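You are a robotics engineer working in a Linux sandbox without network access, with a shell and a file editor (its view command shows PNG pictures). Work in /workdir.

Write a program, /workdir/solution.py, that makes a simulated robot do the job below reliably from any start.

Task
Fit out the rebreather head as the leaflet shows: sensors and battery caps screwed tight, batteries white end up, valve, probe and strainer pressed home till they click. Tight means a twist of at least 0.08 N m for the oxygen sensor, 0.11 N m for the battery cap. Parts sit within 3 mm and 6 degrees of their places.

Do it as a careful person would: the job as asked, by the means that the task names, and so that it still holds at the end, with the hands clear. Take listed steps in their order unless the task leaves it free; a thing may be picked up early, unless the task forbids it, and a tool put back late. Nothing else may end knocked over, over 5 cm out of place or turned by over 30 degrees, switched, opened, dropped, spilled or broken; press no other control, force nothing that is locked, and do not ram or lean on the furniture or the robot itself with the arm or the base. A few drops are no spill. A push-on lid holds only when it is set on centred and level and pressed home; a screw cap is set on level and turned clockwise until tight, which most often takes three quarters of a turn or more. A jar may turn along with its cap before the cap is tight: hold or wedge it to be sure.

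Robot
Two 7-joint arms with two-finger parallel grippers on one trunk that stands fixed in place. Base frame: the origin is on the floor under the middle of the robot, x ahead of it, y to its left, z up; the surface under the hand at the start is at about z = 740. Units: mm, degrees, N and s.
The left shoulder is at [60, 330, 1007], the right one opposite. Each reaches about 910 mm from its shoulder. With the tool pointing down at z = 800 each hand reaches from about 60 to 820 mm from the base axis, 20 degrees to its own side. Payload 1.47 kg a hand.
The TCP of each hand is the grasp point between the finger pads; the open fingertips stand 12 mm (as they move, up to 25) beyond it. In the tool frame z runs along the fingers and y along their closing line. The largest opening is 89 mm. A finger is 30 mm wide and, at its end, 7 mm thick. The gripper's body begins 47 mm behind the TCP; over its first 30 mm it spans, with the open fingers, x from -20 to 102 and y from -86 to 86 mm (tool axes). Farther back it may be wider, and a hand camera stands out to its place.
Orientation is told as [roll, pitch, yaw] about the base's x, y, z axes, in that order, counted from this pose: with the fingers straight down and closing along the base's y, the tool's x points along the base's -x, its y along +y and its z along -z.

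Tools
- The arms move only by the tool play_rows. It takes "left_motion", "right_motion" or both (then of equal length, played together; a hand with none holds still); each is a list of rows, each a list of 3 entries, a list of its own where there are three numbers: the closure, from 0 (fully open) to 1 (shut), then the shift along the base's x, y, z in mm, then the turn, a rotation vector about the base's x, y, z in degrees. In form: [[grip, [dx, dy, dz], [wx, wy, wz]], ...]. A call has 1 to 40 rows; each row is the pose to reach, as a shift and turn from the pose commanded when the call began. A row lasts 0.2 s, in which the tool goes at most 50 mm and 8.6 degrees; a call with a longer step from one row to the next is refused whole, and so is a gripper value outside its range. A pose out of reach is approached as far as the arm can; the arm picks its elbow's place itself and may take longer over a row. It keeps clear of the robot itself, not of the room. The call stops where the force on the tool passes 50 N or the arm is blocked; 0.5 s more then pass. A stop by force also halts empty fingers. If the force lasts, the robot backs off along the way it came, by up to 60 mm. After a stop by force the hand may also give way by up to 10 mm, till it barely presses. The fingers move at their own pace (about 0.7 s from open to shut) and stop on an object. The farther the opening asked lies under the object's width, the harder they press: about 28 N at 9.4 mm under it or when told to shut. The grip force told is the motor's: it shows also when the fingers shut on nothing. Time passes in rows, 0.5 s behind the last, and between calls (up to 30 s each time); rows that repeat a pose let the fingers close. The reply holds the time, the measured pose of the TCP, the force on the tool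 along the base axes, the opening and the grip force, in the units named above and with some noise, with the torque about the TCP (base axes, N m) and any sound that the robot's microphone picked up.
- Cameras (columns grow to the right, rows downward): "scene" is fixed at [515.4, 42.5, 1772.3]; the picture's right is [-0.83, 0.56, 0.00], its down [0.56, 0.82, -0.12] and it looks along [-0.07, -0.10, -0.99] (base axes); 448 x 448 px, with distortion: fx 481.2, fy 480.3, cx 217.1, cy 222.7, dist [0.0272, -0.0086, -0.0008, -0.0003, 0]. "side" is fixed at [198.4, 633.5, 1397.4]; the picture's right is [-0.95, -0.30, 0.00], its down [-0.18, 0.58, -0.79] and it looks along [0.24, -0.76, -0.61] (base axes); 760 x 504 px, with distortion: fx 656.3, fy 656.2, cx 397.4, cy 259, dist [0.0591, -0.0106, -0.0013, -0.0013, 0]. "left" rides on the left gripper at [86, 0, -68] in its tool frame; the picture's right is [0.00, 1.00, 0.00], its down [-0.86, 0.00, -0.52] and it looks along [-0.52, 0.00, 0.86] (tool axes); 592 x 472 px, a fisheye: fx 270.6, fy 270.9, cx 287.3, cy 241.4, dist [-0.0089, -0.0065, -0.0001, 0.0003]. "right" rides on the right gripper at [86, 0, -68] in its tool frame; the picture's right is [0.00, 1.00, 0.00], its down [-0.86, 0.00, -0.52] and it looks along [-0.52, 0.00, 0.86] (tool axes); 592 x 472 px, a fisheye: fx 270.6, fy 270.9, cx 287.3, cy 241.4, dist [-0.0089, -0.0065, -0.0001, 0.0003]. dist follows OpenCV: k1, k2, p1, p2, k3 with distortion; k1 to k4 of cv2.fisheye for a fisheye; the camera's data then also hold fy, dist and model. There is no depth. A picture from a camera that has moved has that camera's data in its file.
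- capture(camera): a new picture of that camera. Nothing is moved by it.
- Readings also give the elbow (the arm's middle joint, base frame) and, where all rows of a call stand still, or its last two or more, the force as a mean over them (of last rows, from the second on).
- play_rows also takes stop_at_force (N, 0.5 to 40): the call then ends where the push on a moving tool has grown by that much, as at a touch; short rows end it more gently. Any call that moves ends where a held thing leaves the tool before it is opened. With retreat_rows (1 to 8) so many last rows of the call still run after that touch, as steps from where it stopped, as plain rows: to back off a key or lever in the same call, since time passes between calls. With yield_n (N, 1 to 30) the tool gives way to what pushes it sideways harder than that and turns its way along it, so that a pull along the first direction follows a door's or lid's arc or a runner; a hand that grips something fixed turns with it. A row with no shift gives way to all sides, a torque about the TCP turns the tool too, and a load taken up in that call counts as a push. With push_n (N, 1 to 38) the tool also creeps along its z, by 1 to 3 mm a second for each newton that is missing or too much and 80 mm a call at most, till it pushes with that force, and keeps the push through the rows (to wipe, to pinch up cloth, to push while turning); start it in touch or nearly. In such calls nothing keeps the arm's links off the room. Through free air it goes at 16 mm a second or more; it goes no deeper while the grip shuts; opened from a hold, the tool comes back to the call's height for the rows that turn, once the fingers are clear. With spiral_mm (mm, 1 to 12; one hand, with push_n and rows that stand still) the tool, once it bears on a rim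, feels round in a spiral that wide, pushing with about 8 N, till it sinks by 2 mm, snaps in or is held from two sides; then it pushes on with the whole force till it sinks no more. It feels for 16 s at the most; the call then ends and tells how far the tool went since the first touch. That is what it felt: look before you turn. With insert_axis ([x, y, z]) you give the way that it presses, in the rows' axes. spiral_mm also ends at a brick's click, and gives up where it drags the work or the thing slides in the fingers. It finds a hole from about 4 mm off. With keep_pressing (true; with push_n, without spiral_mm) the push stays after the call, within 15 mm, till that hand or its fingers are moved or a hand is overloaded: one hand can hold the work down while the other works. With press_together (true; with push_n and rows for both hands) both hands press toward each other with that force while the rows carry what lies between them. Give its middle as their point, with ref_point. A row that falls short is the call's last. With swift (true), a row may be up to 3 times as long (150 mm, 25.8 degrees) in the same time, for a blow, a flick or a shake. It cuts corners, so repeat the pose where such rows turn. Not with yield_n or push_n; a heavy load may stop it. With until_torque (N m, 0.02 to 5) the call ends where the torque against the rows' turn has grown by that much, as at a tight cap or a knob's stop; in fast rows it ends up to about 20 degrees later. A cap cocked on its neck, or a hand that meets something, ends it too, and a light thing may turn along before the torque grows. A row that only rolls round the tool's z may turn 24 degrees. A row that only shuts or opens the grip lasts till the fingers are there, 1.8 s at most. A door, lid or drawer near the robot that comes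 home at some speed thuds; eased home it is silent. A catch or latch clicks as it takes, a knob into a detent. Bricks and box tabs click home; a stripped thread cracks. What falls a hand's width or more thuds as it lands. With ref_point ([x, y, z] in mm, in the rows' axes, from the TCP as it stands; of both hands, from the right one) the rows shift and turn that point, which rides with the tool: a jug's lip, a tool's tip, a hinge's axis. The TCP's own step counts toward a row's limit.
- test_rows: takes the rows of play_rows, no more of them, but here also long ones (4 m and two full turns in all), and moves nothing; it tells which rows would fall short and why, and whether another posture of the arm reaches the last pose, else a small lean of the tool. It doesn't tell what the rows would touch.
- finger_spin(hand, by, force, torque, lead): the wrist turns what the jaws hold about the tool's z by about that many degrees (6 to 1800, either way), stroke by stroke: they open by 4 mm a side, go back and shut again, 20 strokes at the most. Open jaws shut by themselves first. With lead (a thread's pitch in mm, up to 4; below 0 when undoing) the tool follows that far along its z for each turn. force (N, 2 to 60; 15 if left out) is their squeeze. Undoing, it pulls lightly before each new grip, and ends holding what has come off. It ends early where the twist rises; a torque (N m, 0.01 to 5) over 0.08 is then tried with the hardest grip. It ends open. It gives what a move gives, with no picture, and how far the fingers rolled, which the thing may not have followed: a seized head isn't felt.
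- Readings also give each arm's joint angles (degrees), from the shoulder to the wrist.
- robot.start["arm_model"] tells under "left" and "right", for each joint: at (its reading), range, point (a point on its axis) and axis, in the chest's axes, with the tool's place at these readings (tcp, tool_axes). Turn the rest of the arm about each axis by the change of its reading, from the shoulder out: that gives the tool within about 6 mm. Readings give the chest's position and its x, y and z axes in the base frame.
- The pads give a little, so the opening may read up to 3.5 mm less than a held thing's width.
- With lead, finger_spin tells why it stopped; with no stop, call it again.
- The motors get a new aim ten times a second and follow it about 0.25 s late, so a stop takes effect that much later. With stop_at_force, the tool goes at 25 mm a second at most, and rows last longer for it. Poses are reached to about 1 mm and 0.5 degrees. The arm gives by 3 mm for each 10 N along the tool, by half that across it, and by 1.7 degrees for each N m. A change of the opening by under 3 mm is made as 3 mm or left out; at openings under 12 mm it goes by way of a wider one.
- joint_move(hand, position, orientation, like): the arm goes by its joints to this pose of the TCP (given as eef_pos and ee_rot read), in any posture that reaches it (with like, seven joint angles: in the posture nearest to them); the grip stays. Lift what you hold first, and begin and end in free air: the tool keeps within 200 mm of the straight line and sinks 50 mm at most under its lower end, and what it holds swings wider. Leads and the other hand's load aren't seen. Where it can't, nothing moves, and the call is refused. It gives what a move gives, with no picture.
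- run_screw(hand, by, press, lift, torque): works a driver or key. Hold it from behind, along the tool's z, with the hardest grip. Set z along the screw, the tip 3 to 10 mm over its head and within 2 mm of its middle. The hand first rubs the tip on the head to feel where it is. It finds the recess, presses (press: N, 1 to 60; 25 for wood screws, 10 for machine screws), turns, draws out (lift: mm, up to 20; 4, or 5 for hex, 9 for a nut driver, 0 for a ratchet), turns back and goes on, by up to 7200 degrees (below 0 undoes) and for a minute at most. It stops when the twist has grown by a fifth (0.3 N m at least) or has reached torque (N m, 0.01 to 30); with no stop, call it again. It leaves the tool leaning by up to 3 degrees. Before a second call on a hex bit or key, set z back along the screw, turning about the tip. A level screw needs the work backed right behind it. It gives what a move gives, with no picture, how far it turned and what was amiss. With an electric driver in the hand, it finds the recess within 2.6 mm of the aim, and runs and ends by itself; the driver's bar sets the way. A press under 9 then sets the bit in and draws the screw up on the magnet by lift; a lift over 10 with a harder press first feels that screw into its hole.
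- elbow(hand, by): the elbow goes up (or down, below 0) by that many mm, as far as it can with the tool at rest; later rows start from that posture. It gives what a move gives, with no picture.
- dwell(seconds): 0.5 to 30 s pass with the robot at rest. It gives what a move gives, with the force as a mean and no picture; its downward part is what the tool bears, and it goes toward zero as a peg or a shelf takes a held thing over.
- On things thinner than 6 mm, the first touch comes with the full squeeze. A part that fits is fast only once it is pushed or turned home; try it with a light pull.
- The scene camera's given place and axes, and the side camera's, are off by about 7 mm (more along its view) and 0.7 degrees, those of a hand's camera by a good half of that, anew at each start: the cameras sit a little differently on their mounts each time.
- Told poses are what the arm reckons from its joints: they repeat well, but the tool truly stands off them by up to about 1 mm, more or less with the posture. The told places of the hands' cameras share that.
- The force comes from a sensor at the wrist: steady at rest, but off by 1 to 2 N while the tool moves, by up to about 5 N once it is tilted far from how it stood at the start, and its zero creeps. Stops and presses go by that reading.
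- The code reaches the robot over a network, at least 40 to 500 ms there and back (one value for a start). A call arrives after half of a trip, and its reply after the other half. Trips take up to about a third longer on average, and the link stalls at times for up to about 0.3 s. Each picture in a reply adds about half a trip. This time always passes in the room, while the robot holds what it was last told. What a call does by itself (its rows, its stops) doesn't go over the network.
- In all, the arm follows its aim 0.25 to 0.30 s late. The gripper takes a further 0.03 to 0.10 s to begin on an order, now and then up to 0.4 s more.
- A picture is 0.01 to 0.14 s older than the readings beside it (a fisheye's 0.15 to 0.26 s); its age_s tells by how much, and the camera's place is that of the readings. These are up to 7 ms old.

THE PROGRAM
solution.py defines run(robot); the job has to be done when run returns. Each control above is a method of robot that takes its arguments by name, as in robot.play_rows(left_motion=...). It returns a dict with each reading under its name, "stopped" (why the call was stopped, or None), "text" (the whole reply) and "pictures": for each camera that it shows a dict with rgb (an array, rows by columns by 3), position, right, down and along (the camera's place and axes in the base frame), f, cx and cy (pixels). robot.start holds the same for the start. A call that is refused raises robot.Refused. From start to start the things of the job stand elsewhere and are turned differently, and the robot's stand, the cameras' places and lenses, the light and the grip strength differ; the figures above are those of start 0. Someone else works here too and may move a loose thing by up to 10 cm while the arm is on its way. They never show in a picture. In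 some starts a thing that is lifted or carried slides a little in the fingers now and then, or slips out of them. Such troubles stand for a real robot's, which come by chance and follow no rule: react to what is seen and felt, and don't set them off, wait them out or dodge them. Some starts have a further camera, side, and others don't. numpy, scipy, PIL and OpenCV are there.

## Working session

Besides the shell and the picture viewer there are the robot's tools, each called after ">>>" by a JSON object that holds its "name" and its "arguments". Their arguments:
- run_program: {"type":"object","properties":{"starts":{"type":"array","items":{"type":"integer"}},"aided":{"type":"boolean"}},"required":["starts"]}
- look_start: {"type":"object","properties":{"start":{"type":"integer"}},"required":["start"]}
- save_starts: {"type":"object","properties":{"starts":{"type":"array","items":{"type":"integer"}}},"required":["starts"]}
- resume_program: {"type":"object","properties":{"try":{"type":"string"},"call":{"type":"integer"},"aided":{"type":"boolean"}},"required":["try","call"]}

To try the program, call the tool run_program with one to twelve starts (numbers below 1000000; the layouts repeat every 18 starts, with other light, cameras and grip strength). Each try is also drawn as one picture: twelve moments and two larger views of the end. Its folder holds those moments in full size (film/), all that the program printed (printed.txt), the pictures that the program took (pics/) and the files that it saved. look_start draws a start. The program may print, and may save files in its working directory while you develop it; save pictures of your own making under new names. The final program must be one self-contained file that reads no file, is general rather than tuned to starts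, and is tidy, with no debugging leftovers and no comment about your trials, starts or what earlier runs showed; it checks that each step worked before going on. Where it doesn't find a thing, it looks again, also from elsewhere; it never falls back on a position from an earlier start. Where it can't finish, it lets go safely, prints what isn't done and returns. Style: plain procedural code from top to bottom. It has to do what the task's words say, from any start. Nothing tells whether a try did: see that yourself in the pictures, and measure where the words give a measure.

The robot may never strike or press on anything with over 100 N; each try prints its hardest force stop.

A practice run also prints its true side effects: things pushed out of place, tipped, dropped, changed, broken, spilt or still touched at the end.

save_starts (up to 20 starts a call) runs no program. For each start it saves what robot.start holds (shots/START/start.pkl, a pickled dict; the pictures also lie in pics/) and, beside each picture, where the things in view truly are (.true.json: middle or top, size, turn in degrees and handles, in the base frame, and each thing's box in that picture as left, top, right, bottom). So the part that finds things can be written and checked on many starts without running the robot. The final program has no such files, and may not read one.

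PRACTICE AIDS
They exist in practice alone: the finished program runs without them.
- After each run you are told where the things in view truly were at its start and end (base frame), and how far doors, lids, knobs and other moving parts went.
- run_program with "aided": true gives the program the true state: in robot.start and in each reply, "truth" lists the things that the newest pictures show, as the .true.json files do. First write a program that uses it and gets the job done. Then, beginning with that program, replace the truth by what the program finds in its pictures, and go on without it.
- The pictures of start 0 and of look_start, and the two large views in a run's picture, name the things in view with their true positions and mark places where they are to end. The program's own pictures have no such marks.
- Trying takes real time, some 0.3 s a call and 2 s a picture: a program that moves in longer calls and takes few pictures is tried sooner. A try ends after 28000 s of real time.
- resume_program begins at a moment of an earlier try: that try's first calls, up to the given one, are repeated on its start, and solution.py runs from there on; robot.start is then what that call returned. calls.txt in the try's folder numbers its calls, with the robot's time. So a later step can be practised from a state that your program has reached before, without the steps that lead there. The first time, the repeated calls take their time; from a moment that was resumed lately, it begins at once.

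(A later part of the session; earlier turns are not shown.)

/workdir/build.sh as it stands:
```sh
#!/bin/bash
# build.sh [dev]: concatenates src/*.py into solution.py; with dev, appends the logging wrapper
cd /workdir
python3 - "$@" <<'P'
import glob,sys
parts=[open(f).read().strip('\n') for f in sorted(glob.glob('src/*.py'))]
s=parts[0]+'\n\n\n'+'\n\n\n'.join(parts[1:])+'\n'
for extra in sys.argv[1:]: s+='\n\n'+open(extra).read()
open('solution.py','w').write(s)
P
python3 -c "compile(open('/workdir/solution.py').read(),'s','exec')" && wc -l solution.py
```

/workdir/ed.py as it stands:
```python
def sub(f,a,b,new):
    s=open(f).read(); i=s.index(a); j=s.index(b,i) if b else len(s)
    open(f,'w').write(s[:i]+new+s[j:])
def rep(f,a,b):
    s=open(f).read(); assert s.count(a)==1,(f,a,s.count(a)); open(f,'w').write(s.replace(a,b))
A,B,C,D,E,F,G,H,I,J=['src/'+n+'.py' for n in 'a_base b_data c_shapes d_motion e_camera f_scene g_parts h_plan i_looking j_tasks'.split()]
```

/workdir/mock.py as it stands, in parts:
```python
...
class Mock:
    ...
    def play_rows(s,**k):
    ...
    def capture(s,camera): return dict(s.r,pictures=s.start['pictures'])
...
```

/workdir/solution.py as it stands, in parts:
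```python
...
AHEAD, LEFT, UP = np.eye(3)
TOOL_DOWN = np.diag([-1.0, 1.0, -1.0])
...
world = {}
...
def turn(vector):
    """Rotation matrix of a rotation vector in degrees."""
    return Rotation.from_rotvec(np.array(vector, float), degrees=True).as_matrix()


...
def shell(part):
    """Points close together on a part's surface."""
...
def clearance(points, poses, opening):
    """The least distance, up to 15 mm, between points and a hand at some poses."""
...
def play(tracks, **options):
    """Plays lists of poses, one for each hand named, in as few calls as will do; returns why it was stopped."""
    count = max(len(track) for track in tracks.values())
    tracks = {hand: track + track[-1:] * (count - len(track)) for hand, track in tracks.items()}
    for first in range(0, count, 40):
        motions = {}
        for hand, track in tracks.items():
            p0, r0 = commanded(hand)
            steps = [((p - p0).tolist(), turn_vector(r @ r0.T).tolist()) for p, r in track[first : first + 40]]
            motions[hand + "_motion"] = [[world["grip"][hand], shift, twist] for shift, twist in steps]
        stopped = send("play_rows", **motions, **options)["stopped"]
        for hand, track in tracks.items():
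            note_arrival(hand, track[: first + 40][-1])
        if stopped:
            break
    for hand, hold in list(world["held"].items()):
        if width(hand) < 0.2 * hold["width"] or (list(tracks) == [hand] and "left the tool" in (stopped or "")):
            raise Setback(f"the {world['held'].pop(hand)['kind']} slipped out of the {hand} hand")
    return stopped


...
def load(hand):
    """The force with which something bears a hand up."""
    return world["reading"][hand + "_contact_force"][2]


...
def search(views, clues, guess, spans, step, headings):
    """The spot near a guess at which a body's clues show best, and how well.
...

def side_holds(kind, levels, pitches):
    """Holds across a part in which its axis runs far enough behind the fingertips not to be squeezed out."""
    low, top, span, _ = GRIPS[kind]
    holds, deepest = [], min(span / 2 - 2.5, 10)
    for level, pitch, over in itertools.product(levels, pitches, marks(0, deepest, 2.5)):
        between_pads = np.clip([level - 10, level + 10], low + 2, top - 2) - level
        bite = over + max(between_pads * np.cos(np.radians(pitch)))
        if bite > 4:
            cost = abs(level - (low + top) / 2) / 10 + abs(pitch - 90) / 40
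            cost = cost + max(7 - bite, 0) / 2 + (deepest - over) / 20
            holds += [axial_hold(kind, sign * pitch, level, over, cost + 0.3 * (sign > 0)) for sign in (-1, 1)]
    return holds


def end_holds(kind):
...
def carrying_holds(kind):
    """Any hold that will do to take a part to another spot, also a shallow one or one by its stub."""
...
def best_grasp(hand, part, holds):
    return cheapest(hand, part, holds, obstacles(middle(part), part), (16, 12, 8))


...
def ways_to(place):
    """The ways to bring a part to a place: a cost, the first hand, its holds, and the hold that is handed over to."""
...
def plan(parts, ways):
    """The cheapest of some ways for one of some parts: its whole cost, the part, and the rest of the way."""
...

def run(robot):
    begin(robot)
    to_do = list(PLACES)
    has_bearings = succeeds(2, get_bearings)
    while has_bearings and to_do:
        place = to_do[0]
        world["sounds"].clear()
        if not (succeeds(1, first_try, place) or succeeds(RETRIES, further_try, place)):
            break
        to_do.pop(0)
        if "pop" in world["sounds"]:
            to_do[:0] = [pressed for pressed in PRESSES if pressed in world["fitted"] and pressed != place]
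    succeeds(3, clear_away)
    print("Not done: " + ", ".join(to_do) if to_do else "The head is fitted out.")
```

```bash
cd /workdir && cat > u65.py <<'E'
import glob,re,pickle,collections
exec(open('solution.py').read())
np.set_printoptions(suppress=True, precision=1, linewidth=200)
def own(hold):
    pts=shell(hold); pts=pts[abs(pts[:,1])>hold['width']/2+1.2]
    return clearance(pts,[(np.zeros(3),np.eye(3))],hold['width'])
for f in sorted(glob.glob('runs/0[12]*/log.txt')):
    L=open(f).read().split('\n'); cur=None
    for i,l in enumerate(L):
        m=re.search(r"> fill \['(.*)'\]",l)
        if m: cur=m.group(1)
        m=re.search(r"grasp hold p\[(.*?)\] pitch (\S+)",l)
        if m and cur=='tube' and abs(float(m.group(2)))>40:
            p=np.array(m.group(1).split(),float); pitch=float(m.group(2))
            h=dict(kind='tube',position=p,axes=turn(-pitch*LEFT)@TOOL_DOWN,width=30)
            w=[re.search(r" w (\S+)",x).group(1) for x in L[i+1:i+4] if ' w ' in x]
            print(f.split('/')[1],round(-p[0]/h['axes'][0,2]),pitch,'own %.1f'%own(h),w[-1])
E
python u65.py; grep -h find_leaflet runs/0[12]*_start{2,20,56,146,2000,2018,499988}/log.txt 2>/dev/null; sed -n '1025,1035p' solution.py
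```

```text
014_start20 47 112.0 own 5.6 29.6
014_start29 47 -100.0 own 9.0 28.9
016_start24 47 -100.0 own 9.0 28.8
016_start34 47 -100.0 own 9.0 28.8
016_start34 47 -100.0 own 9.0 29.7
017_start19 47 -100.0 own 9.0 29.3
017_start37 47 -100.0 own 9.0 28.8
018_start56 47 112.0 own 5.6 29.6
018_start60 47 -100.0 own 9.0 28.7
018_start60 44 -90.0 own 8.5 29.7
018_start60 47 -100.0 own 9.0 29.7
018_start65 47 -100.0 own 9.0 28.9
018_start70 47 -100.0 own 9.0 28.8
020_start145 47 -100.0 own 9.0 28.8
020_start146 47 112.0 own 5.6 29.5
020_start155 47 -100.0 own 9.0 28.8
020_start160 47 -100.0 own 9.0 28.8
024_start2014 47 -100.0 own 9.0 28.8
024_start2018 47 112.0 own 5.6 29.5
024_start2032 47 -100.0 own 9.0 28.9
028_start499988 47 112.0 own 5.6 29.6
028_start499992 47 -100.0 own 9.0 28.8
  58.2   < find_leaflet cpu 4.3 [ 797.2 -136.4  740.     1.5]
  63.1   < find_leaflet cpu 3.4 [ 797.3 -136.4  740.     2.5]
  63.3   < find_leaflet cpu 3.7 [ 796.6 -135.4  740.     1.6]
  62.0   < find_leaflet cpu 3.0 [ 797.7 -137.3  740.     2.5]
  68.5   < find_leaflet cpu 3.2 [ 795.5 -138.6  740.     1.6]
  65.0   < find_leaflet cpu 3.2 [ 797.1 -135.4  740.     1.6]
def find_leaflet(views):
    """Finds the foot of the leaflet, which stands behind the board, by its white margin."""
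    foot, side = grid([0], marks(-190, 190, 20), [0]) + 4 * LEAFLET_SLOPE, marks(20, 270, 18)[:, None] * LEAFLET_SLOPE
    edges = np.vstack([foot, side + LEAFLET_HALF * LEFT, side - LEAFLET_HALF * LEFT])
    outward = np.vstack([0 * foot - LEAFLET_SLOPE, 0 * side + LEFT, 0 * side - LEFT])
    spot = np.append(standing([195, 0, 0], world["board"]), world["board"][3])
    for margin, spans, step, turns in ((6, (50, 160), 5, marks(-15, 15, 2.5)), (3, (7, 7), 1.5, marks(-2, 2, 1))):
        clue = ("light", edges - margin * outward, edges + margin * outward, 0.15)
        spot = search(views, [clue], spot, spans, step, turns)[0]
    world["leaflet"] = spot
```

```bash
cd /workdir && python - <<'E'
from ed import *
rep(H,'''def side_holds(kind, levels, pitches):
''','''def shuts_freely(hold):
    """Whether the fingers keep off the sections of a held part that are wider than the one they are to shut on."""
    points = shell(hold)
    proud = points[abs(points[:, 1]) > hold["width"] / 2 + 1.2]
    return clearance(proud, [(np.zeros(3), np.eye(3))], hold["width"]) > 2


def side_holds(kind, levels, pitches):
''')
rep(H,'''for sign in (-1, 1)]
    return holds

''','''for sign in (-1, 1)]
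    return list(filter(shuts_freely, holds))

''')
E
./build.sh; cat > u66.py <<'E'
import sys,pickle,time
exec(open(sys.argv[1]).read())
np.set_printoptions(suppress=True, precision=1, linewidth=200)
V=[]
with open('runs/028_start499988/views.pkl','rb') as f:
    while True:
        try: v=pickle.load(f); v.pop('png'); V.append(v)
        except EOFError: break
w0=V[86]['world']; rng=np.random.default_rng(0)
def d(h):
    p=np.degrees(np.arctan2(h["axes"][0, 2], -h["axes"][2, 2])); lev=-h['position'][0]/h['axes'][0,2] if abs(h['axes'][0,2])>.01 else -1
    return (round(lev),round(p),h['width'])
world.update(w0); ways=ways_to('tube'); ch=carrying_holds('tube')
for dy in (-2,0,1,2,3,4,5,6,8,10):
    out=[]
    for dyaw in (-1,0,1):
        world.update(pickle.loads(pickle.dumps(w0))); world['leaflet']=world['leaflet']+[0,dy,0,dyaw]
        part=[p for p in world['loose'] if p['kind']=='tube'][0]
        r=plan([part],ways); c=best_grasp('left',part,ch)
        out.append((round(r[0],1),d(best_grasp(r[2],part,r[3])[1]) if len(r)>1 else None,'carry',round(c[0],1),c[1] and d(c[1])))
    print(dy,*[' '.join(map(str,o))+' |' for o in out],flush=True)
E
echo old; python u66.py sol_025.py; echo new; python u66.py solution.py
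```

```text
2104 solution.py
old
-2 6.7 (44, 112, 30) carry 3.7 (50, 120, 30) | 6.8 (41, 112, 30) carry 3.8 (50, 120, 30) | 7.0 (47, 112, 30) carry 5.3 (35, 105, 30) |
0 7.0 (47, 112, 30) carry 4.7 (50, 120, 30) | 7.0 (47, 112, 30) carry 4.8 (50, 120, 30) | 7.0 (47, 112, 30) carry 5.3 (35, 105, 30) |
1 7.1 (44, 112, 30) carry 5.3 (35, 105, 30) | 7.3 (32, 112, 30) carry 5.3 (35, 105, 30) | 7.0 (47, 112, 30) carry 5.5 (50, 120, 30) |
2 7.3 (41, 112, 30) carry 5.3 (35, 105, 30) | 7.6 (38, 112, 30) carry 5.6 (20, 105, 30) | 8.0 (47, 112, 30) carry 6.4 (35, 105, 30) |
3 7.8 (32, 112, 30) carry 5.9 (20, 105, 30) | 8.4 (38, 112, 30) carry 6.3 (50, 120, 30) | 8.0 (47, 112, 30) carry 6.5 (50, 120, 30) |
4 8.3 (32, 112, 30) carry 6.6 (20, 105, 30) | 8.8 (32, 112, 30) carry 6.8 (20, 105, 30) | 9.0 (47, 112, 30) carry 7.4 (35, 105, 30) |
5 9.1 (32, 112, 30) carry 7.4 (35, 105, 30) | 9.8 (32, 112, 30) carry 7.4 (35, 105, 30) | 9.0 (47, 112, 30) carry 7.4 (35, 105, 30) |
6 9.8 (32, 112, 30) carry 7.4 (35, 105, 30) | 9.8 (32, 112, 30) carry 7.4 (35, 105, 30) | 10.2 (47, 112, 30) carry 8.2 (35, 105, 30) |
8 11.4 (38, 112, 30) carry 8.3 (35, 105, 30) | 11.7 (38, 112, 30) carry 9.0 (35, 105, 30) | 11.7 (38, 112, 30) carry 9.8 (20, 105, 30) |
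10 12.0 (32, 112, 30) carry 9.8 (20, 105, 30) | 13.5 (32, 112, 30) carry 11.1 (20, 105, 30) | inf None carry 12.4 (20, 105, 30) |
new
-2 6.7 (44, 112, 30) carry 3.7 (50, 120, 30) | 7.0 (47, 112, 30) carry 3.8 (50, 120, 30) | 7.0 (47, 112, 30) carry 5.5 (50, 120, 30) |
0 7.0 (47, 112, 30) carry 4.7 (50, 120, 30) | 7.0 (47, 112, 30) carry 4.8 (50, 120, 30) | 7.0 (47, 112, 30) carry 5.5 (50, 120, 30) |
1 7.1 (44, 112, 30) carry 5.5 (50, 120, 30) | 7.7 (47, 112, 30) carry 5.5 (50, 120, 30) | 7.0 (47, 112, 30) carry 5.5 (50, 120, 30) |
2 8.0 (47, 112, 30) carry 5.7 (50, 120, 30) | 8.0 (47, 112, 30) carry 5.9 (50, 120, 30) | 8.0 (47, 112, 30) carry 6.5 (50, 120, 30) |
3 8.6 (44, 112, 30) carry 6.5 (50, 120, 30) | 9.0 (47, 112, 30) carry 6.3 (50, 120, 30) | 8.0 (47, 112, 30) carry 6.5 (50, 120, 30) |
4 9.0 (47, 112, 30) carry 7.5 (50, 120, 30) | 9.0 (47, 112, 30) carry 7.2 (50, 120, 30) | 9.0 (47, 112, 30) carry 7.5 (50, 120, 30) |
5 10.1 (44, 112, 30) carry 8.7 (50, 120, 30) | 10.0 (47, 112, 30) carry 7.6 (50, 120, 30) | 9.0 (47, 112, 30) carry 8.3 (50, 120, 30) |
6 11.5 (44, 112, 30) carry 9.7 (65, 120, 30) | 11.2 (47, 112, 30) carry 8.8 (50, 120, 30) | 10.2 (47, 112, 30) carry 9.1 (50, 120, 30) |
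8 inf None carry 12.4 (65, 120, 30) | 13.5 (47, 112, 30) carry 10.5 (50, 120, 30) | 12.9 (44, 112, 30) carry 11.3 (50, 120, 30) |
10 inf None carry inf None | inf None carry inf None | inf None carry inf None |
```

```bash
cd /workdir && ./build.sh && cp solution.py sol_030.py && diff sol_025.py solution.py; timeout 300 python mt.py "[402,406]" 2>&1 | tail -8 | cut -c1-200
```

```text
2104 solution.py
1348a1349,1355
> def shuts_freely(hold):
>     """Whether the fingers keep off the sections of a held part that are wider than the one they are to shut on."""
>     points = shell(hold)
>     proud = points[abs(points[:, 1]) > hold["width"] / 2 + 1.2]
>     return clearance(proud, [(np.zeros(3), np.eye(3))], hold["width"]) > 2
> 
> 
1360c1367
<     return holds
---
>     return list(filter(shuts_freely, holds))
402 sim 991 cpu 39: rearrange []; [hold [39.8  0.  20. ] [-1.  0.  0.] 15 self 3.8 axis [-0.7, 0.7, 0.0] ahead 5.3] put left probe [50.0, 150.0] 3.2s; 
406 sim 967 cpu 36: 
```

>>> {"name": "run_program", "arguments": {"starts": [720000,720001,720002,720003,720006,720010,720011,720014,720015,720016,720020,720038]}}

```text
start 720000: the program ran to its end; ended at 1186 s after 407 calls; force stops 0; side effects: none; picture: runs/030_start720000/film.png
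truly, at the start (base frame, mm): sensor contact bar middle [490.0, 165.0, 769.0], turned -90.0 degrees; battery middle [468.0, -179.0, 783.0], turned 85.0 degrees; battery middle [368.0, -49.0, 783.0], turned 29.0 degrees; centre tube middle [539.0, 209.0, 791.0], turned -173.0 degrees; water trap sleeve middle [562.0, 106.0, 769.0], turned 156.0 degrees; oxygen sensor middle [412.0, -73.0, 766.0], turned 74.0 degrees; oxygen sensor middle [630.0, 127.0, 766.0], turned 125.0 degrees; oxygen sensor middle [374.0, 206.0, 765.0], turned 92.0 degrees; battery cap middle [543.0, -176.0, 765.0], turned -81.0 degrees; battery cap middle [383.0, -145.0, 765.0], turned -54.0 degrees; solenoid valve middle [519.0, -232.0, 764.0], turned -31.0 degrees; temperature probe middle [556.0, -224.0, 759.0], turned -19.0 degrees; strainer cap middle [615.0, -298.0, 759.0], turned 79.0 degrees; rebreather head middle [530.0, -30.0, 797.0], turned -90.0 degrees; rebreather job board middle [505.0, -30.0, 754.0], turned -90.0 degrees; rebreather head leaflet middle [776.0, -103.0, 873.0], turned -87.0 degrees
truly, at the end (base frame, mm): sensor contact bar middle [489.0, -30.0, 839.0], turned -90.0 degrees; battery middle [558.0, -84.0, 823.0], turned 92.0 degrees; battery middle [558.0, 24.0, 823.0], turned 52.0 degrees; centre tube middle [542.0, -30.0, 831.0], turned 160.0 degrees; water trap sleeve middle [542.0, -31.0, 829.0], turned -153.0 degrees; oxygen sensor middle [488.0, -86.0, 819.0], turned 162.0 degrees; oxygen sensor middle [488.0, -30.0, 819.0], turned -132.0 degrees; oxygen sensor middle [488.0, 26.0, 819.0], turned 142.0 degrees; battery cap middle [558.0, 24.0, 847.0], turned -70.0 degrees; battery cap middle [558.0, -84.0, 847.0], turned -64.0 degrees; solenoid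 valve middle [596.0, -8.0, 819.0], turned 86.0 degrees; temperature probe middle [596.0, -54.0, 817.0], turned -120.0 degrees; strainer cap middle [542.0, -30.0, 867.0], turned 102.0 degrees; blue hose middle [652.0, -455.0, 744.0]; red hose middle [652.0, -573.0, 744.0]
The head is fitted out.

start 720001: the program ran to its end; ended at 1261 s after 406 calls; force stops 0; side effects: none; picture: runs/030_start720001/film.png
truly, at the start (base frame, mm): sensor contact bar middle [540.0, 215.0, 769.0], turned -90.0 degrees; battery middle [660.0, -139.0, 783.0], turned -142.0 degrees; battery middle [465.0, -304.0, 749.0], turned -1.0 degrees; centre tube middle [673.0, 375.0, 758.0], turned -178.0 degrees; water trap sleeve middle [620.0, 175.0, 769.0], turned 90.0 degrees; oxygen sensor middle [418.0, 261.0, 765.0], turned -94.0 degrees; oxygen sensor middle [424.0, 173.0, 766.0], turned 2.0 degrees; oxygen sensor middle [417.0, 52.0, 765.0], turned -78.0 degrees; battery cap middle [421.0, -124.0, 765.0], turned -145.0 degrees; battery cap middle [569.0, -209.0, 765.0], turned -73.0 degrees; solenoid valve middle [597.0, -114.0, 763.0], turned 18.0 degrees; temperature probe middle [675.0, -228.0, 758.0], turned -62.0 degrees; strainer cap middle [407.0, -268.0, 754.0], turned 126.0 degrees; rebreather head middle [580.0, 20.0, 797.0], turned -90.0 degrees; rebreather job board middle [555.0, 20.0, 754.0], turned -90.0 degrees
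truly, at the end (base frame, mm): sensor contact bar middle [538.0, 20.0, 839.0], turned -90.0 degrees; battery middle [609.0, 74.0, 823.0], turned -116.0 degrees; battery middle [607.0, -34.0, 823.0], turned 71.0 degrees; centre tube middle [592.0, 20.0, 831.0], turned 15.0 degrees; water trap sleeve middle [592.0, 20.0, 829.0], turned 12.0 degrees; oxygen sensor middle [538.0, 76.0, 819.0], turned 122.0 degrees; oxygen sensor middle [538.0, 20.0, 819.0], turned -100.0 degrees; oxygen sensor middle [537.0, -36.0, 819.0], turned -150.0 degrees; battery cap middle [608.0, 74.0, 847.0], turned -148.0 degrees; battery cap middle [607.0, -34.0, 847.0], turned -57.0 degrees; solenoid valve middle [646.0, 41.0, 819.0], turned -131.0 degrees; temperature probe middle [646.0, -5.0, 817.0], turned -109.0 degrees; strainer cap middle [592.0, 20.0, 867.0], turned 159.0 degrees; red hose middle [702.0, -523.0, 744.0]; blue hose middle [702.0, -405.0, 744.0]
The head is fitted out.

start 720002: the program ran to its end; ended at 1282 s after 427 calls; force stops 0; side effects: none; picture: runs/030_start720002/film.png
truly, at the start (base frame, mm): sensor contact bar middle [590.0, 65.0, 769.0], turned -90.0 degrees; battery middle [432.0, -263.0, 749.0], turned -85.0 degrees; battery middle [562.0, -289.0, 783.0], turned 21.0 degrees; centre tube middle [819.0, 112.0, 758.0], turned -92.0 degrees; water trap sleeve middle [674.0, 108.0, 769.0], turned 75.0 degrees; oxygen sensor middle [506.0, 146.0, 765.0], turned 119.0 degrees; oxygen sensor middle [485.0, 53.0, 766.0], turned -23.0 degrees; oxygen sensor middle [487.0, -55.0, 766.0], turned -73.0 degrees; battery cap middle [577.0, -344.0, 765.0], turned -77.0 degrees; battery cap middle [678.0, -289.0, 765.0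], turned -147.0 degrees; solenoid valve middle [559.0, -393.0, 764.0], turned -82.0 degrees; temperature probe middle [513.0, -215.0, 758.0], turned 60.0 degrees; strainer cap middle [459.0, -350.0, 757.0], turned -32.0 degrees; rebreather head middle [630.0, -130.0, 797.0], turned -90.0 degrees; rebreather job board middle [605.0, -130.0, 754.0], turned -90.0 degrees
truly, at the end (base frame, mm): sensor contact bar middle [588.0, -130.0, 839.0], turned -90.0 degrees; battery middle [658.0, -184.0, 823.0], turned 21.0 degrees; battery middle [657.0, -76.0, 823.0], turned 32.0 degrees; centre tube middle [641.0, -130.0, 831.0], turned -125.0 degrees; water trap sleeve middle [641.0, -130.0, 829.0], turned 130.0 degrees; oxygen sensor middle [588.0, -186.0, 819.0], turned 108.0 degrees; oxygen sensor middle [588.0, -130.0, 819.0], turned 109.0 degrees; oxygen sensor middle [588.0, -74.0, 819.0], turned 136.0 degrees; battery cap middle [658.0, -184.0, 847.0], turned -64.0 degrees; battery cap middle [658.0, -76.0, 847.0], turned -130.0 degrees; solenoid valve middle [696.0, -108.0, 819.0], turned -113.0 degrees; temperature probe middle [696.0, -154.0, 817.0], turned 123.0 degrees; strainer cap middle [641.0, -130.0, 867.0], turned 62.0 degrees
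The head is fitted out.

start 720003: the program ran to its end; ended at 1360 s after 475 calls; force stops 0; side effects: none; picture: runs/030_start720003/film.png
truly, at the start (base frame, mm): sensor contact bar middle [540.0, 115.0, 769.0], turned -90.0 degrees; battery middle [611.0, -343.0, 783.0], turned 129.0 degrees; battery middle [378.0, -329.0, 749.0], turned -90.0 degrees; centre tube middle [651.0, 189.0, 791.0], turned 81.0 degrees; water trap sleeve middle [421.0, -150.0, 769.0], turned -152.0 degrees; oxygen sensor middle [600.0, 127.0, 766.0], turned 67.0 degrees; oxygen sensor middle [644.0, 57.0, 766.0], turned -59.0 degrees; oxygen sensor middle [415.0, 171.0, 765.0], turned 74.0 degrees; battery cap middle [395.0, 18.0, 757.0], turned 92.0 degrees; battery cap middle [557.0, -295.0, 765.0], turned -69.0 degrees; solenoid valve middle [442.0, -248.0, 764.0], turned -26.0 degrees; temperature probe middle [584.0, -197.0, 758.0], turned 75.0 degrees; strainer cap middle [675.0, -260.0, 759.0], turned 153.0 degrees; rebreather head middle [580.0, -80.0, 797.0], turned -90.0 degrees; rebreather job board middle [555.0, -80.0, 754.0], turned -90.0 degrees
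truly, at the end (base frame, mm): sensor contact bar middle [538.0, -80.0, 839.0], turned -90.0 degrees; battery middle [608.0, -26.0, 823.0], turned 154.0 degrees; battery middle [608.0, -134.0, 823.0], turned 84.0 degrees; centre tube middle [591.0, -80.0, 831.0], turned 51.0 degrees; water trap sleeve middle [592.0, -80.0, 829.0], turned 166.0 degrees; oxygen sensor middle [538.0, -136.0, 819.0], turned 147.0 degrees; oxygen sensor middle [538.0, -80.0, 819.0], turned 87.0 degrees; oxygen sensor middle [538.0, -24.0, 819.0], turned 131.0 degrees; battery cap middle [608.0, -134.0, 847.0], turned 35.0 degrees; battery cap middle [608.0, -26.0, 847.0], turned -44.0 degrees; solenoid valve middle [646.0, -58.0, 819.0], turned 153.0 degrees; temperature probe middle [646.0, -104.0, 816.0], turned -59.0 degrees; strainer cap middle [591.0, -80.0, 867.0], turned 13.0 degrees; blue hose middle [703.0, -505.0, 744.0]; red hose middle [702.0, -623.0, 744.0]
probe (the probe is not where it was)
The head is fitted out.

start 720006: the program ran to its end; ended at 1111 s after 397 calls; force stops 0; side effects: none; picture: runs/030_start720006/film.png
truly, at the start (base frame, mm): sensor contact bar middle [590.0, 65.0, 769.0], turned -90.0 degrees; battery middle [548.0, -443.0, 749.0], turned 0.0 degrees; battery middle [568.0, -314.0, 783.0], turned 54.0 degrees; centre tube middle [726.0, 237.0, 758.0], turned 160.0 degrees; water trap sleeve middle [710.0, 27.0, 769.0], turned 173.0 degrees; oxygen sensor middle [480.0, 151.0, 765.0], turned 23.0 degrees; oxygen sensor middle [474.0, 42.0, 766.0], turned -40.0 degrees; oxygen sensor middle [635.0, -3.0, 766.0], turned -104.0 degrees; battery cap middle [735.0, -399.0, 765.0], turned -112.0 degrees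; battery cap middle [468.0, -300.0, 765.0], turned 55.0 degrees; solenoid valve middle [618.0, -370.0, 764.0], turned -134.0 degrees; temperature probe middle [496.0, -92.0, 758.0], turned 25.0 degrees; strainer cap middle [700.0, -276.0, 759.0], turned -55.0 degrees
truly, at the end (base frame, mm): sensor contact bar middle [589.0, -130.0, 839.0], turned -90.0 degrees; battery middle [658.0, -184.0, 823.0], turned -141.0 degrees; battery middle [658.0, -76.0, 823.0], turned 73.0 degrees; centre tube middle [642.0, -130.0, 831.0], turned 95.0 degrees; water trap sleeve middle [642.0, -130.0, 829.0], turned -134.0 degrees; oxygen sensor middle [588.0, -74.0, 819.0], turned 132.0 degrees; oxygen sensor middle [588.0, -186.0, 819.0], turned 94.0 degrees; oxygen sensor middle [588.0, -130.0, 819.0], turned 134.0 degrees; battery cap middle [658.0, -76.0, 847.0], turned -88.0 degrees; battery cap middle [658.0, -184.0, 847.0], turned 67.0 degrees; solenoid valve middle [696.0, -108.0, 819.0], turned -118.0 degrees; temperature probe middle [696.0, -154.0, 817.0], turned 98.0 degrees; strainer cap middle [642.0, -130.0, 867.0], turned -34.0 degrees
The head is fitted out.

start 720010: the program ran to its end; ended at 1160 s after 420 calls; force stops 0; side effects: none; picture: runs/030_start720010/film.png
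truly, at the start (base frame, mm): sensor contact bar middle [540.0, 215.0, 769.0], turned -90.0 degrees; battery middle [498.0, -212.0, 783.0], turned -169.0 degrees; battery middle [634.0, -156.0, 783.0], turned 2.0 degrees; centre tube middle [433.0, 258.0, 791.0], turned -78.0 degrees; water trap sleeve middle [652.0, 189.0, 769.0], turned -132.0 degrees; oxygen sensor middle [422.0, 95.0, 765.0], turned -7.0 degrees; oxygen sensor middle [437.0, 39.0, 765.0], turned -42.0 degrees; oxygen sensor middle [437.0, 181.0, 765.0], turned -140.0 degrees; battery cap middle [451.0, -55.0, 765.0], turned 3.0 degrees; battery cap middle [724.0, -231.0, 757.0], turned -86.0 degrees; solenoid valve middle [628.0, -205.0, 763.0], turned 135.0 degrees; temperature probe middle [580.0, -97.0, 758.0], turned 92.0 degrees; strainer cap middle [534.0, -128.0, 759.0], turned 63.0 degrees; rebreather head middle [580.0, 20.0, 797.0], turned -90.0 degrees; rebreather job board middle [555.0, 20.0, 754.0], turned -90.0 degrees
truly, at the end (base frame, mm): sensor contact bar middle [539.0, 21.0, 839.0], turned -90.0 degrees; battery middle [608.0, -34.0, 823.0], turned -152.0 degrees; battery middle [609.0, 74.0, 823.0], turned 22.0 degrees; centre tube middle [592.0, 20.0, 831.0], turned -92.0 degrees; water trap sleeve middle [592.0, 20.0, 829.0], turned 152.0 degrees; oxygen sensor middle [538.0, 77.0, 819.0], turned 131.0 degrees; oxygen sensor middle [538.0, 21.0, 819.0], turned 135.0 degrees; oxygen sensor middle [538.0, -35.0, 819.0], turned -122.0 degrees; battery cap middle [608.0, 74.0, 847.0], turned 33.0 degrees; battery cap middle [608.0, -34.0, 847.0], turned -12.0 degrees; solenoid valve middle [646.0, 42.0, 819.0], turned -154.0 degrees; temperature probe middle [646.0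, -4.0, 817.0], turned 113.0 degrees; strainer cap middle [592.0, 20.0, 867.0], turned 79.0 degrees; red hose middle [702.0, -523.0, 744.0]; blue hose middle [702.0, -405.0, 744.0]
The head is fitted out.

start 720011: the program ran to its end; ended at 1277 s after 433 calls; force stops 0; side effects: none; picture: runs/030_start720011/film.png
truly, at the start (base frame, mm): sensor contact bar middle [540.0, 215.0, 769.0], turned -90.0 degrees; battery middle [418.0, -11.0, 783.0], turned -84.0 degrees; battery middle [430.0, -167.0, 783.0], turned 113.0 degrees; centre tube middle [638.0, 380.0, 758.0], turned 158.0 degrees; water trap sleeve middle [419.0, 42.0, 769.0], turned -174.0 degrees; oxygen sensor middle [505.0, 236.0, 766.0], turned -52.0 degrees; oxygen sensor middle [675.0, 177.0, 766.0], turned -22.0 degrees; oxygen sensor middle [501.0, 326.0, 755.0], turned 19.0 degrees; battery cap middle [430.0, 110.0, 765.0], turned 33.0 degrees; battery cap middle [658.0, -215.0, 765.0], turned 44.0 degrees; solenoid valve middle [549.0, -215.0, 764.0], turned 71.0 degrees; temperature probe middle [428.0, -67.0, 758.0], turned 80.0 degrees; strainer cap middle [633.0, -148.0, 759.0], turned 111.0 degrees; rebreather head middle [580.0, 20.0, 797.0], turned -90.0 degrees; rebreather job board middle [555.0, 20.0, 754.0], turned -90.0 degrees
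truly, at the end (base frame, mm): sensor contact bar middle [539.0, 20.0, 839.0], turned -90.0 degrees; battery middle [608.0, 74.0, 823.0], turned -73.0 degrees; battery middle [608.0, -33.0, 823.0], turned 123.0 degrees; centre tube middle [592.0, 20.0, 831.0], turned 105.0 degrees; water trap sleeve middle [593.0, 20.0, 829.0], turned -125.0 degrees; oxygen sensor middle [538.0, -36.0, 819.0], turned -60.0 degrees; oxygen sensor middle [538.0, 20.0, 819.0], turned 131.0 degrees; oxygen sensor middle [538.0, 76.0, 819.0], turned -156.0 degrees; battery cap middle [608.0, 74.0, 847.0], turned 16.0 degrees; battery cap middle [608.0, -34.0, 847.0], turned 61.0 degrees; solenoid valve middle [646.0, 42.0, 819.0], turned -179.0 degrees; temperature probe middle [646.0, -4.0, 817.0], turned 131.0 degrees; strainer cap middle [592.0, 20.0, 867.0], turned 132.0 degrees; red hose middle [702.0, -523.0, 744.0]; blue hose middle [702.0, -405.0, 744.0]
valve (the valve slipped out of the right hand)
The head is fitted out.

start 720014: the program ran to its end; ended at 1314 s after 401 calls; force stops 0; side effects: none; picture: runs/030_start720014/film.png
truly, at the start (base frame, mm): sensor contact bar middle [490.0, 65.0, 769.0], turned -90.0 degrees; battery middle [390.0, -110.0, 783.0], turned -130.0 degrees; battery middle [382.0, -257.0, 783.0], turned 168.0 degrees; centre tube middle [560.0, 93.0, 791.0], turned -179.0 degrees; water trap sleeve middle [588.0, 7.0, 769.0], turned -175.0 degrees; oxygen sensor middle [374.0, 64.0, 766.0], turned 1.0 degrees; oxygen sensor middle [375.0, -16.0, 766.0], turned 28.0 degrees; oxygen sensor middle [600.0, 187.0, 754.0], turned 87.0 degrees; battery cap middle [626.0, -389.0, 765.0], turned 153.0 degrees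; battery cap middle [577.0, -436.0, 756.0], turned -168.0 degrees; solenoid valve middle [420.0, -373.0, 778.0], turned 90.0 degrees; temperature probe middle [393.0, -153.0, 759.0], turned -32.0 degrees; strainer cap middle [595.0, -303.0, 759.0], turned 180.0 degrees; rebreather head middle [530.0, -130.0, 797.0], turned -90.0 degrees; rebreather job board middle [505.0, -130.0, 754.0], turned -90.0 degrees; blue hose middle [652.0, -555.0, 744.0]
truly, at the end (base frame, mm): sensor contact bar middle [489.0, -131.0, 839.0], turned -90.0 degrees; battery middle [558.0, -76.0, 823.0], turned -120.0 degrees; battery middle [558.0, -185.0, 823.0], turned 175.0 degrees; centre tube middle [542.0, -130.0, 831.0], turned 165.0 degrees; water trap sleeve middle [542.0, -131.0, 829.0], turned 137.0 degrees; oxygen sensor middle [488.0, -186.0, 819.0], turned 166.0 degrees; oxygen sensor middle [488.0, -130.0, 819.0], turned 157.0 degrees; oxygen sensor middle [488.0, -74.0, 819.0], turned -137.0 degrees; battery cap middle [558.0, -76.0, 847.0], turned -171.0 degrees; battery cap middle [558.0, -184.0, 847.0], turned -174.0 degrees; solenoid valve middle [596.0, -108.0, 819.0], turned 122.0 degrees; temperature probe middle [596.0, -154.0, 817.0], turned 100.0 degrees; strainer cap middle [542.0, -130.0, 867.0], turned -158.0 degrees; blue hose middle [652.0, -555.0, 744.0]; red hose middle [652.0, -673.0, 744.0]
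right sensor (the sensor is not where it was)
The head is fitted out.

start 720015: the program ran to its end; ended at 1343 s after 419 calls; force stops 0; side effects: none; picture: runs/030_start720015/film.png
truly, at the start (base frame, mm): sensor contact bar middle [490.0, 215.0, 769.0], turned -90.0 degrees; battery middle [379.0, -167.0, 783.0], turned -6.0 degrees; battery middle [411.0, -302.0, 749.0], turned -1.0 degrees; centre tube middle [390.0, 241.0, 791.0], turned -89.0 degrees; water trap sleeve middle [368.0, -6.0, 769.0], turned -111.0 degrees; oxygen sensor middle [635.0, 303.0, 765.0], turned 1.0 degrees; oxygen sensor middle [433.0, 173.0, 766.0], turned -67.0 degrees; oxygen sensor middle [343.0, 170.0, 755.0], turned -172.0 degrees; battery cap middle [540.0, -103.0, 765.0], turned -161.0 degrees; battery cap middle [613.0, -225.0, 765.0], turned -42.0 degrees; solenoid valve middle [450.0, -251.0, 763.0], turned 10.0 degrees; temperature probe middle [550.0, -197.0, 758.0], turned 70.0 degrees; strainer cap middle [484.0, -183.0, 759.0], turned 123.0 degrees; rebreather head middle [530.0, 20.0, 797.0], turned -90.0 degrees; rebreather job board middle [505.0, 20.0, 754.0], turned -90.0 degrees; rebreather head leaflet middle [785.0, 71.0, 873.0], turned -90.0 degrees
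truly, at the end (base frame, mm): sensor contact bar middle [489.0, 20.0, 839.0], turned -90.0 degrees; battery middle [558.0, 74.0, 823.0], turned 6.0 degrees; battery middle [558.0, -34.0, 823.0], turned -26.0 degrees; centre tube middle [542.0, 21.0, 831.0], turned -105.0 degrees; water trap sleeve middle [543.0, 21.0, 829.0], turned -64.0 degrees; oxygen sensor middle [488.0, 76.0, 819.0], turned 103.0 degrees; oxygen sensor middle [488.0, 20.0, 819.0], turned -125.0 degrees; oxygen sensor middle [488.0, -36.0, 819.0], turned -68.0 degrees; battery cap middle [558.0, -34.0, 847.0], turned -143.0 degrees; battery cap middle [558.0, 74.0, 847.0], turned -8.0 degrees; solenoid valve middle [596.0, 42.0, 819.0], turned 109.0 degrees; temperature probe middle [596.0, -4.0, 817.0], turned 47.0 degrees; strainer cap middle [542.0, 21.0, 867.0], turned 143.0 degrees; red hose middle [652.0, -523.0, 744.0]; blue hose middle [652.0, -405.0, 744.0]
probe (the right hand missed the probe)
The head is fitted out.

start 720016: the program ran to its end; ended at 1165 s after 420 calls; force stops 0; side effects: none; picture: runs/030_start720016/film.png
truly, at the start (base frame, mm): sensor contact bar middle [540.0, 115.0, 769.0], turned -90.0 degrees; battery middle [428.0, -302.0, 783.0], turned -10.0 degrees; battery middle [463.0, -169.0, 783.0], turned -83.0 degrees; centre tube middle [665.0, 273.0, 758.0], turned 167.0 degrees; water trap sleeve middle [481.0, 217.0, 765.0], turned 64.0 degrees; oxygen sensor middle [679.0, 74.0, 766.0], turned -9.0 degrees; oxygen sensor middle [441.0, -35.0, 766.0], turned 10.0 degrees; oxygen sensor middle [401.0, 31.0, 759.0], turned 159.0 degrees; battery cap middle [686.0, -336.0, 765.0], turned -143.0 degrees; battery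 cap middle [452.0, -118.0, 765.0], turned -100.0 degrees; solenoid valve middle [494.0, -348.0, 764.0], turned 71.0 degrees; temperature probe middle [430.0, -236.0, 759.0], turned -28.0 degrees; strainer cap middle [566.0, -308.0, 759.0], turned 55.0 degrees; rebreather head middle [580.0, -80.0, 797.0], turned -90.0 degrees; rebreather job board middle [555.0, -80.0, 754.0], turned -90.0 degrees
truly, at the end (base frame, mm): sensor contact bar middle [538.0, -79.0, 839.0], turned -90.0 degrees; battery middle [608.0, -134.0, 823.0], turned 2.0 degrees; battery middle [608.0, -26.0, 823.0], turned -78.0 degrees; centre tube middle [592.0, -80.0, 831.0], turned 74.0 degrees; water trap sleeve middle [592.0, -80.0, 829.0], turned -42.0 degrees; oxygen sensor middle [538.0, -80.0, 819.0], turned 135.0 degrees; oxygen sensor middle [538.0, -24.0, 819.0], turned -140.0 degrees; oxygen sensor middle [538.0, -136.0, 819.0], turned -116.0 degrees; battery cap middle [608.0, -26.0, 847.0], turned -113.0 degrees; battery cap middle [608.0, -134.0, 847.0], turned -124.0 degrees; solenoid valve middle [646.0, -58.0, 819.0], turned -145.0 degrees; temperature probe middle [646.0, -104.0, 818.0], turned 102.0 degrees; strainer cap middle [592.0, -80.0, 867.0], turned 83.0 degrees; blue hose middle [703.0, -505.0, 744.0]; red hose middle [702.0, -623.0, 744.0]
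The head is fitted out.

start 720020: the program ran to its end; ended at 1139 s after 403 calls; force stops 0; side effects: none; picture: runs/030_start720020/film.png
truly, at the start (base frame, mm): sensor contact bar middle [590.0, 65.0, 769.0], turned -90.0 degrees; battery middle [432.0, -263.0, 749.0], turned -85.0 degrees; battery middle [562.0, -289.0, 783.0], turned 21.0 degrees; centre tube middle [819.0, 112.0, 758.0], turned -92.0 degrees; water trap sleeve middle [674.0, 108.0, 769.0], turned 75.0 degrees; oxygen sensor middle [506.0, 146.0, 765.0], turned 119.0 degrees; oxygen sensor middle [485.0, 53.0, 766.0], turned -23.0 degrees; oxygen sensor middle [487.0, -55.0, 766.0], turned -73.0 degrees; battery cap middle [577.0, -344.0, 765.0], turned -77.0 degrees; battery cap middle [678.0, -289.0, 765.0], turned -147.0 degrees; solenoid valve middle [559.0, -393.0, 764.0], turned -82.0 degrees; temperature probe middle [513.0, -215.0, 758.0], turned 60.0 degrees; strainer cap middle [459.0, -350.0, 757.0], turned -32.0 degrees; rebreather head middle [630.0, -130.0, 797.0], turned -90.0 degrees; rebreather job board middle [605.0, -130.0, 754.0], turned -90.0 degrees
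truly, at the end (base frame, mm): sensor contact bar middle [589.0, -130.0, 839.0], turned -90.0 degrees; battery middle [659.0, -184.0, 823.0], turned 20.0 degrees; battery middle [658.0, -76.0, 823.0], turned 37.0 degrees; centre tube middle [642.0, -129.0, 831.0], turned -135.0 degrees; water trap sleeve middle [642.0, -129.0, 829.0], turned 132.0 degrees; oxygen sensor middle [588.0, -186.0, 819.0], turned 99.0 degrees; oxygen sensor middle [588.0, -130.0, 819.0], turned 111.0 degrees; oxygen sensor middle [588.0, -74.0, 819.0], turned 135.0 degrees; battery cap middle [658.0, -184.0, 847.0], turned -68.0 degrees; battery cap middle [658.0, -76.0, 847.0], turned -134.0 degrees; solenoid valve middle [696.0, -108.0, 820.0], turned -105.0 degrees; temperature probe middle [696.0, -154.0, 817.0], turned 123.0 degrees; strainer cap middle [642.0, -129.0, 867.0], turned 62.0 degrees
The head is fitted out.

start 720038: the program ran to its end; ended at 1199 s after 409 calls; force stops 0; side effects: none; picture: runs/030_start720038/film.png
truly, at the start (base frame, mm): sensor contact bar middle [590.0, 65.0, 769.0], turned -90.0 degrees; battery middle [432.0, -263.0, 749.0], turned -85.0 degrees; battery middle [562.0, -289.0, 783.0], turned 21.0 degrees; centre tube middle [819.0, 112.0, 758.0], turned -92.0 degrees; water trap sleeve middle [674.0, 108.0, 769.0], turned 75.0 degrees; oxygen sensor middle [506.0, 146.0, 765.0], turned 119.0 degrees; oxygen sensor middle [485.0, 53.0, 766.0], turned -23.0 degrees; oxygen sensor middle [487.0, -55.0, 766.0], turned -73.0 degrees; battery cap middle [577.0, -344.0, 765.0], turned -77.0 degrees; battery cap middle [678.0, -289.0, 765.0], turned -147.0 degrees; solenoid valve middle [559.0, -393.0, 764.0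], turned -82.0 degrees; temperature probe middle [513.0, -215.0, 758.0], turned 60.0 degrees; strainer cap middle [459.0, -350.0, 757.0], turned -32.0 degrees; rebreather head middle [630.0, -130.0, 797.0], turned -90.0 degrees; rebreather job board middle [605.0, -130.0, 754.0], turned -90.0 degrees
truly, at the end (base frame, mm): sensor contact bar middle [588.0, -130.0, 839.0], turned -90.0 degrees; battery middle [658.0, -184.0, 823.0], turned 21.0 degrees; battery middle [659.0, -76.0, 823.0], turned 35.0 degrees; centre tube middle [642.0, -129.0, 831.0], turned -123.0 degrees; water trap sleeve middle [642.0, -130.0, 829.0], turned 130.0 degrees; oxygen sensor middle [588.0, -186.0, 819.0], turned 110.0 degrees; oxygen sensor middle [588.0, -130.0, 819.0], turned 111.0 degrees; oxygen sensor middle [588.0, -74.0, 819.0], turned 134.0 degrees; battery cap middle [658.0, -184.0, 847.0], turned -64.0 degrees; battery cap middle [658.0, -76.0, 847.0], turned -129.0 degrees; solenoid valve middle [696.0, -108.0, 819.0], turned -112.0 degrees; temperature probe middle [696.0, -154.0, 817.0], turned 76.0 degrees; strainer cap middle [642.0, -129.0, 867.0], turned 61.0 degrees
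The head is fitted out.
```

```bash
cd /workdir; sed -n '130,137p;498,505p' solution.py; ls runs/030_start720016/pics/*.png | sed 's/.*\///;s/.png//' | sed -n 52,85p | tr '\n' ' '; echo; sed -n 205,262p runs/030_start720016/calls.txt | sed 's/play_rows/p/;s/ s / /' | tr '\n' ';'; echo; f=runs/024_start1016/log.txt; n=$(grep -n "> set_in \['.*', 'probe'\]" $f | tail -1 | cut -d: -f1); sed -n "$((n+10)),$((n+22))p" $f | cut -c1-200
```

```text
# the table when it bears on the rim, when it is set in, and when it is home.
PLACES = {
    "left sensor": ("sensor", "left sensor", 61, 56, 53),
    "middle sensor": ("sensor", "middle sensor", 61, 56, 53),
    "right sensor": ("sensor", "right sensor", 61, 56, 53),
    "contact bar": ("bar", "middle sensor", 105, 93, 93),
    "valve": ("valve", "valve", 65, 53, 53),
    "probe": ("probe", "probe", 65, 53, 53),
            world["sounds"] += [sound for sound in ("snap", "click", "pop") if sound in line]


def clicked():
    """Whether a part was heard to click home, and not to come out again."""
    return bool(world["sounds"]) and world["sounds"][-1] != "pop"


197_right 199_right 201_right 212_right 214_right 221_left 222_right 231_left 233_left 254_left 256_left 258_left 265_left 266_right 275_right 277_right 290_right 292_right 294_right 300_right 302_right 307_right 310_right 312_right 318_right 320_right 325_right 327_right 329_right 336_right 338_right 344_right 350_right 352_right 
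205 626.5 p;206 627.7 p;207 628.8 p;208 630.0 p;209 631.2 p;210 632.3 p;211 633.9 p;212 635.1 p;213 636.3 p;214 637.5 p;215 638.6 p;216 639.8 p;217 641.0 p;218 642.1 p;219 643.7 p;220 644.7 p;221 646.5 p;222 646.5 capture;223 651.5 p;224 651.5 capture;225 655.0 p;226 655.0 capture;227 659.0 p;228 661.5 p;229 662.5 p;230 663.7 p;231 667.8 p;232 671.4 p;233 671.4 capture;234 671.5 capture;235 672.8 p;236 675.0 p;237 676.2 p;238 677.2 p;239 678.4 p;240 682.0 p;241 684.4 p;242 684.4 capture;243 686.7 p;244 686.8 capture;245 688.5 p;246 689.9 p;247 691.1 p;248 692.3 p;249 693.4 p;250 694.6 p;251 696.2 p;252 712.5 p;253 713.6 p;254 714.6 p;255 716.4 p;256 716.4 capture;257 721.6 p;258 721.7 capture;259 724.9 p;260 725.0 capture;261 728.2 p;262 731.0 p;
 668.3    . play_r r 4  [644.6, -54.6, 875.3] [0.0, 3.3, -150.0] F [-0.6, -0.4, 0.0] w 14.8  foot 70.3 [-0.1  0.6]  
 670.0    . play_r r 11 {'stop_at_force': 4} [644.2, -55.2, 868.6] [0.0, 3.2, -150.0] F [-1.1, -0.6, -0.3] w 14.8  foot 63.6 [-0.9  0.9] stopped in row 5 (right hand): the force on the tool changed by
 671.3    . play_r r 3  [644.2, -54.8, 868.7] [0.1, 3.3, -150.1] F [-1.5, -1.5, 2.7] w 14.8  foot 63.7 [-0.6  0.6]  
 672.6    . play_r r 3  [644.9, -54.4, 868.7] [-0.2, 3.5, -150.2] F [-2.5, -2.0, 6.4] w 14.8  foot 63.7 [0.4 0.3]  
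 673.9    . play_r r 3  [644.1, -54.5, 865.0] [-0.2, 3.6, -150.1] F [-0.8, -1.0, 4.5] w 14.8  foot 60.0 [-0.2  0. ]  
 675.1    . play_r r 3  [644.0, -54.4, 862.3] [-0.2, 3.6, -150.1] F [-0.5, -1.1, 4.1] w 14.8  foot 57.3 [-0.2 -0.1]  
 676.4    . play_r r 3  [644.2, -54.7, 861.6] [-0.2, 3.6, -150.1] F [-1.6, -1.4, 6.6] w 14.8  foot 56.6 [-0.2  0.2]  
 677.7    . play_r r 3  [644.0, -54.7, 860.9] [-0.2, 3.8, -150.1] F [-1.5, -1.3, 9.2] w 14.8  foot 55.9 [-0.2  0.1]  
 679.0    . play_r r 3  [644.3, -54.5, 860.2] [-0.2, 3.9, -150.1] F [-2.2, -1.6, 11.4] w 14.8  foot 55.2 [0.3 0.1]  
 680.5    . play_r r 4  [644.7, -54.4, 860.5] [-0.3, 3.4, -150.1] F [0.0, -0.3, 0.7] w 14.8  foot 55.5 [0.2 0.1]  
 681.7    . play_r r 3  [644.7, -54.3, 860.5] [-0.2, 3.4, -150.1] F [-1.5, -1.6, 4.5] w 14.8  foot 55.5 [0.2 0.1]  
 683.0    . play_r r 3  [644.6, -54.3, 860.5] [-0.2, 3.6, -150.1] F [-1.2, -1.5, 6.7] w 14.8  foot 55.5 [0.3 0.1]  
 684.3    . play_r r 3  [644.4, -54.4, 860.5] [-0.2, 3.8, -150.1] F [-1.3, -1.5, 9.9] w 14.8  foot 55.5 [0.3 0.1]  
```

```bash
cd /workdir && sed -n '493,499p' solution.py; python - <<'E'
s=open('sol_030.py').read()
s=s[:s.index('def run(robot):')]+'''def run(robot):
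    import pickle
    def show(tag, r):
        T = r.get("truth") or []
        T = T["things"] if isinstance(T, dict) else T
        print(tag, r["right_eef_pos"], r["right_contact_force"], r["right_gripper_width"], [l[:200] for l in r["text"].split("\\n") if l and not l.startswith(("left", "right_", "right j", "time", "chest", "truth"))], [(t["centre"], t["tilt"]) for t in T if "probe" in t["name"]])
    show("start", robot.start)
    show("look", robot.capture(camera="right"))
    def go(tag, dz, g=1.0, n=4):
        show(tag, robot.play_rows(right_motion=[[g, [0, 0, dz], [0, 0, 0]]] * n))
    for i in range(5):
        go("up", 1.5)
    show("look", robot.capture(camera="right"))
    go("back", -7.5)
    for i in range(5):
        go("down", -2.2)
    show("look", robot.capture(camera="right"))
'''
open('solution.py','w').write(s)
E
```

```text
def listen(reply):
    for line in reply["text"].splitlines():
        if line.startswith("heard"):
            world["sounds"] += [sound for sound in ("snap", "click", "pop") if sound in line]
```

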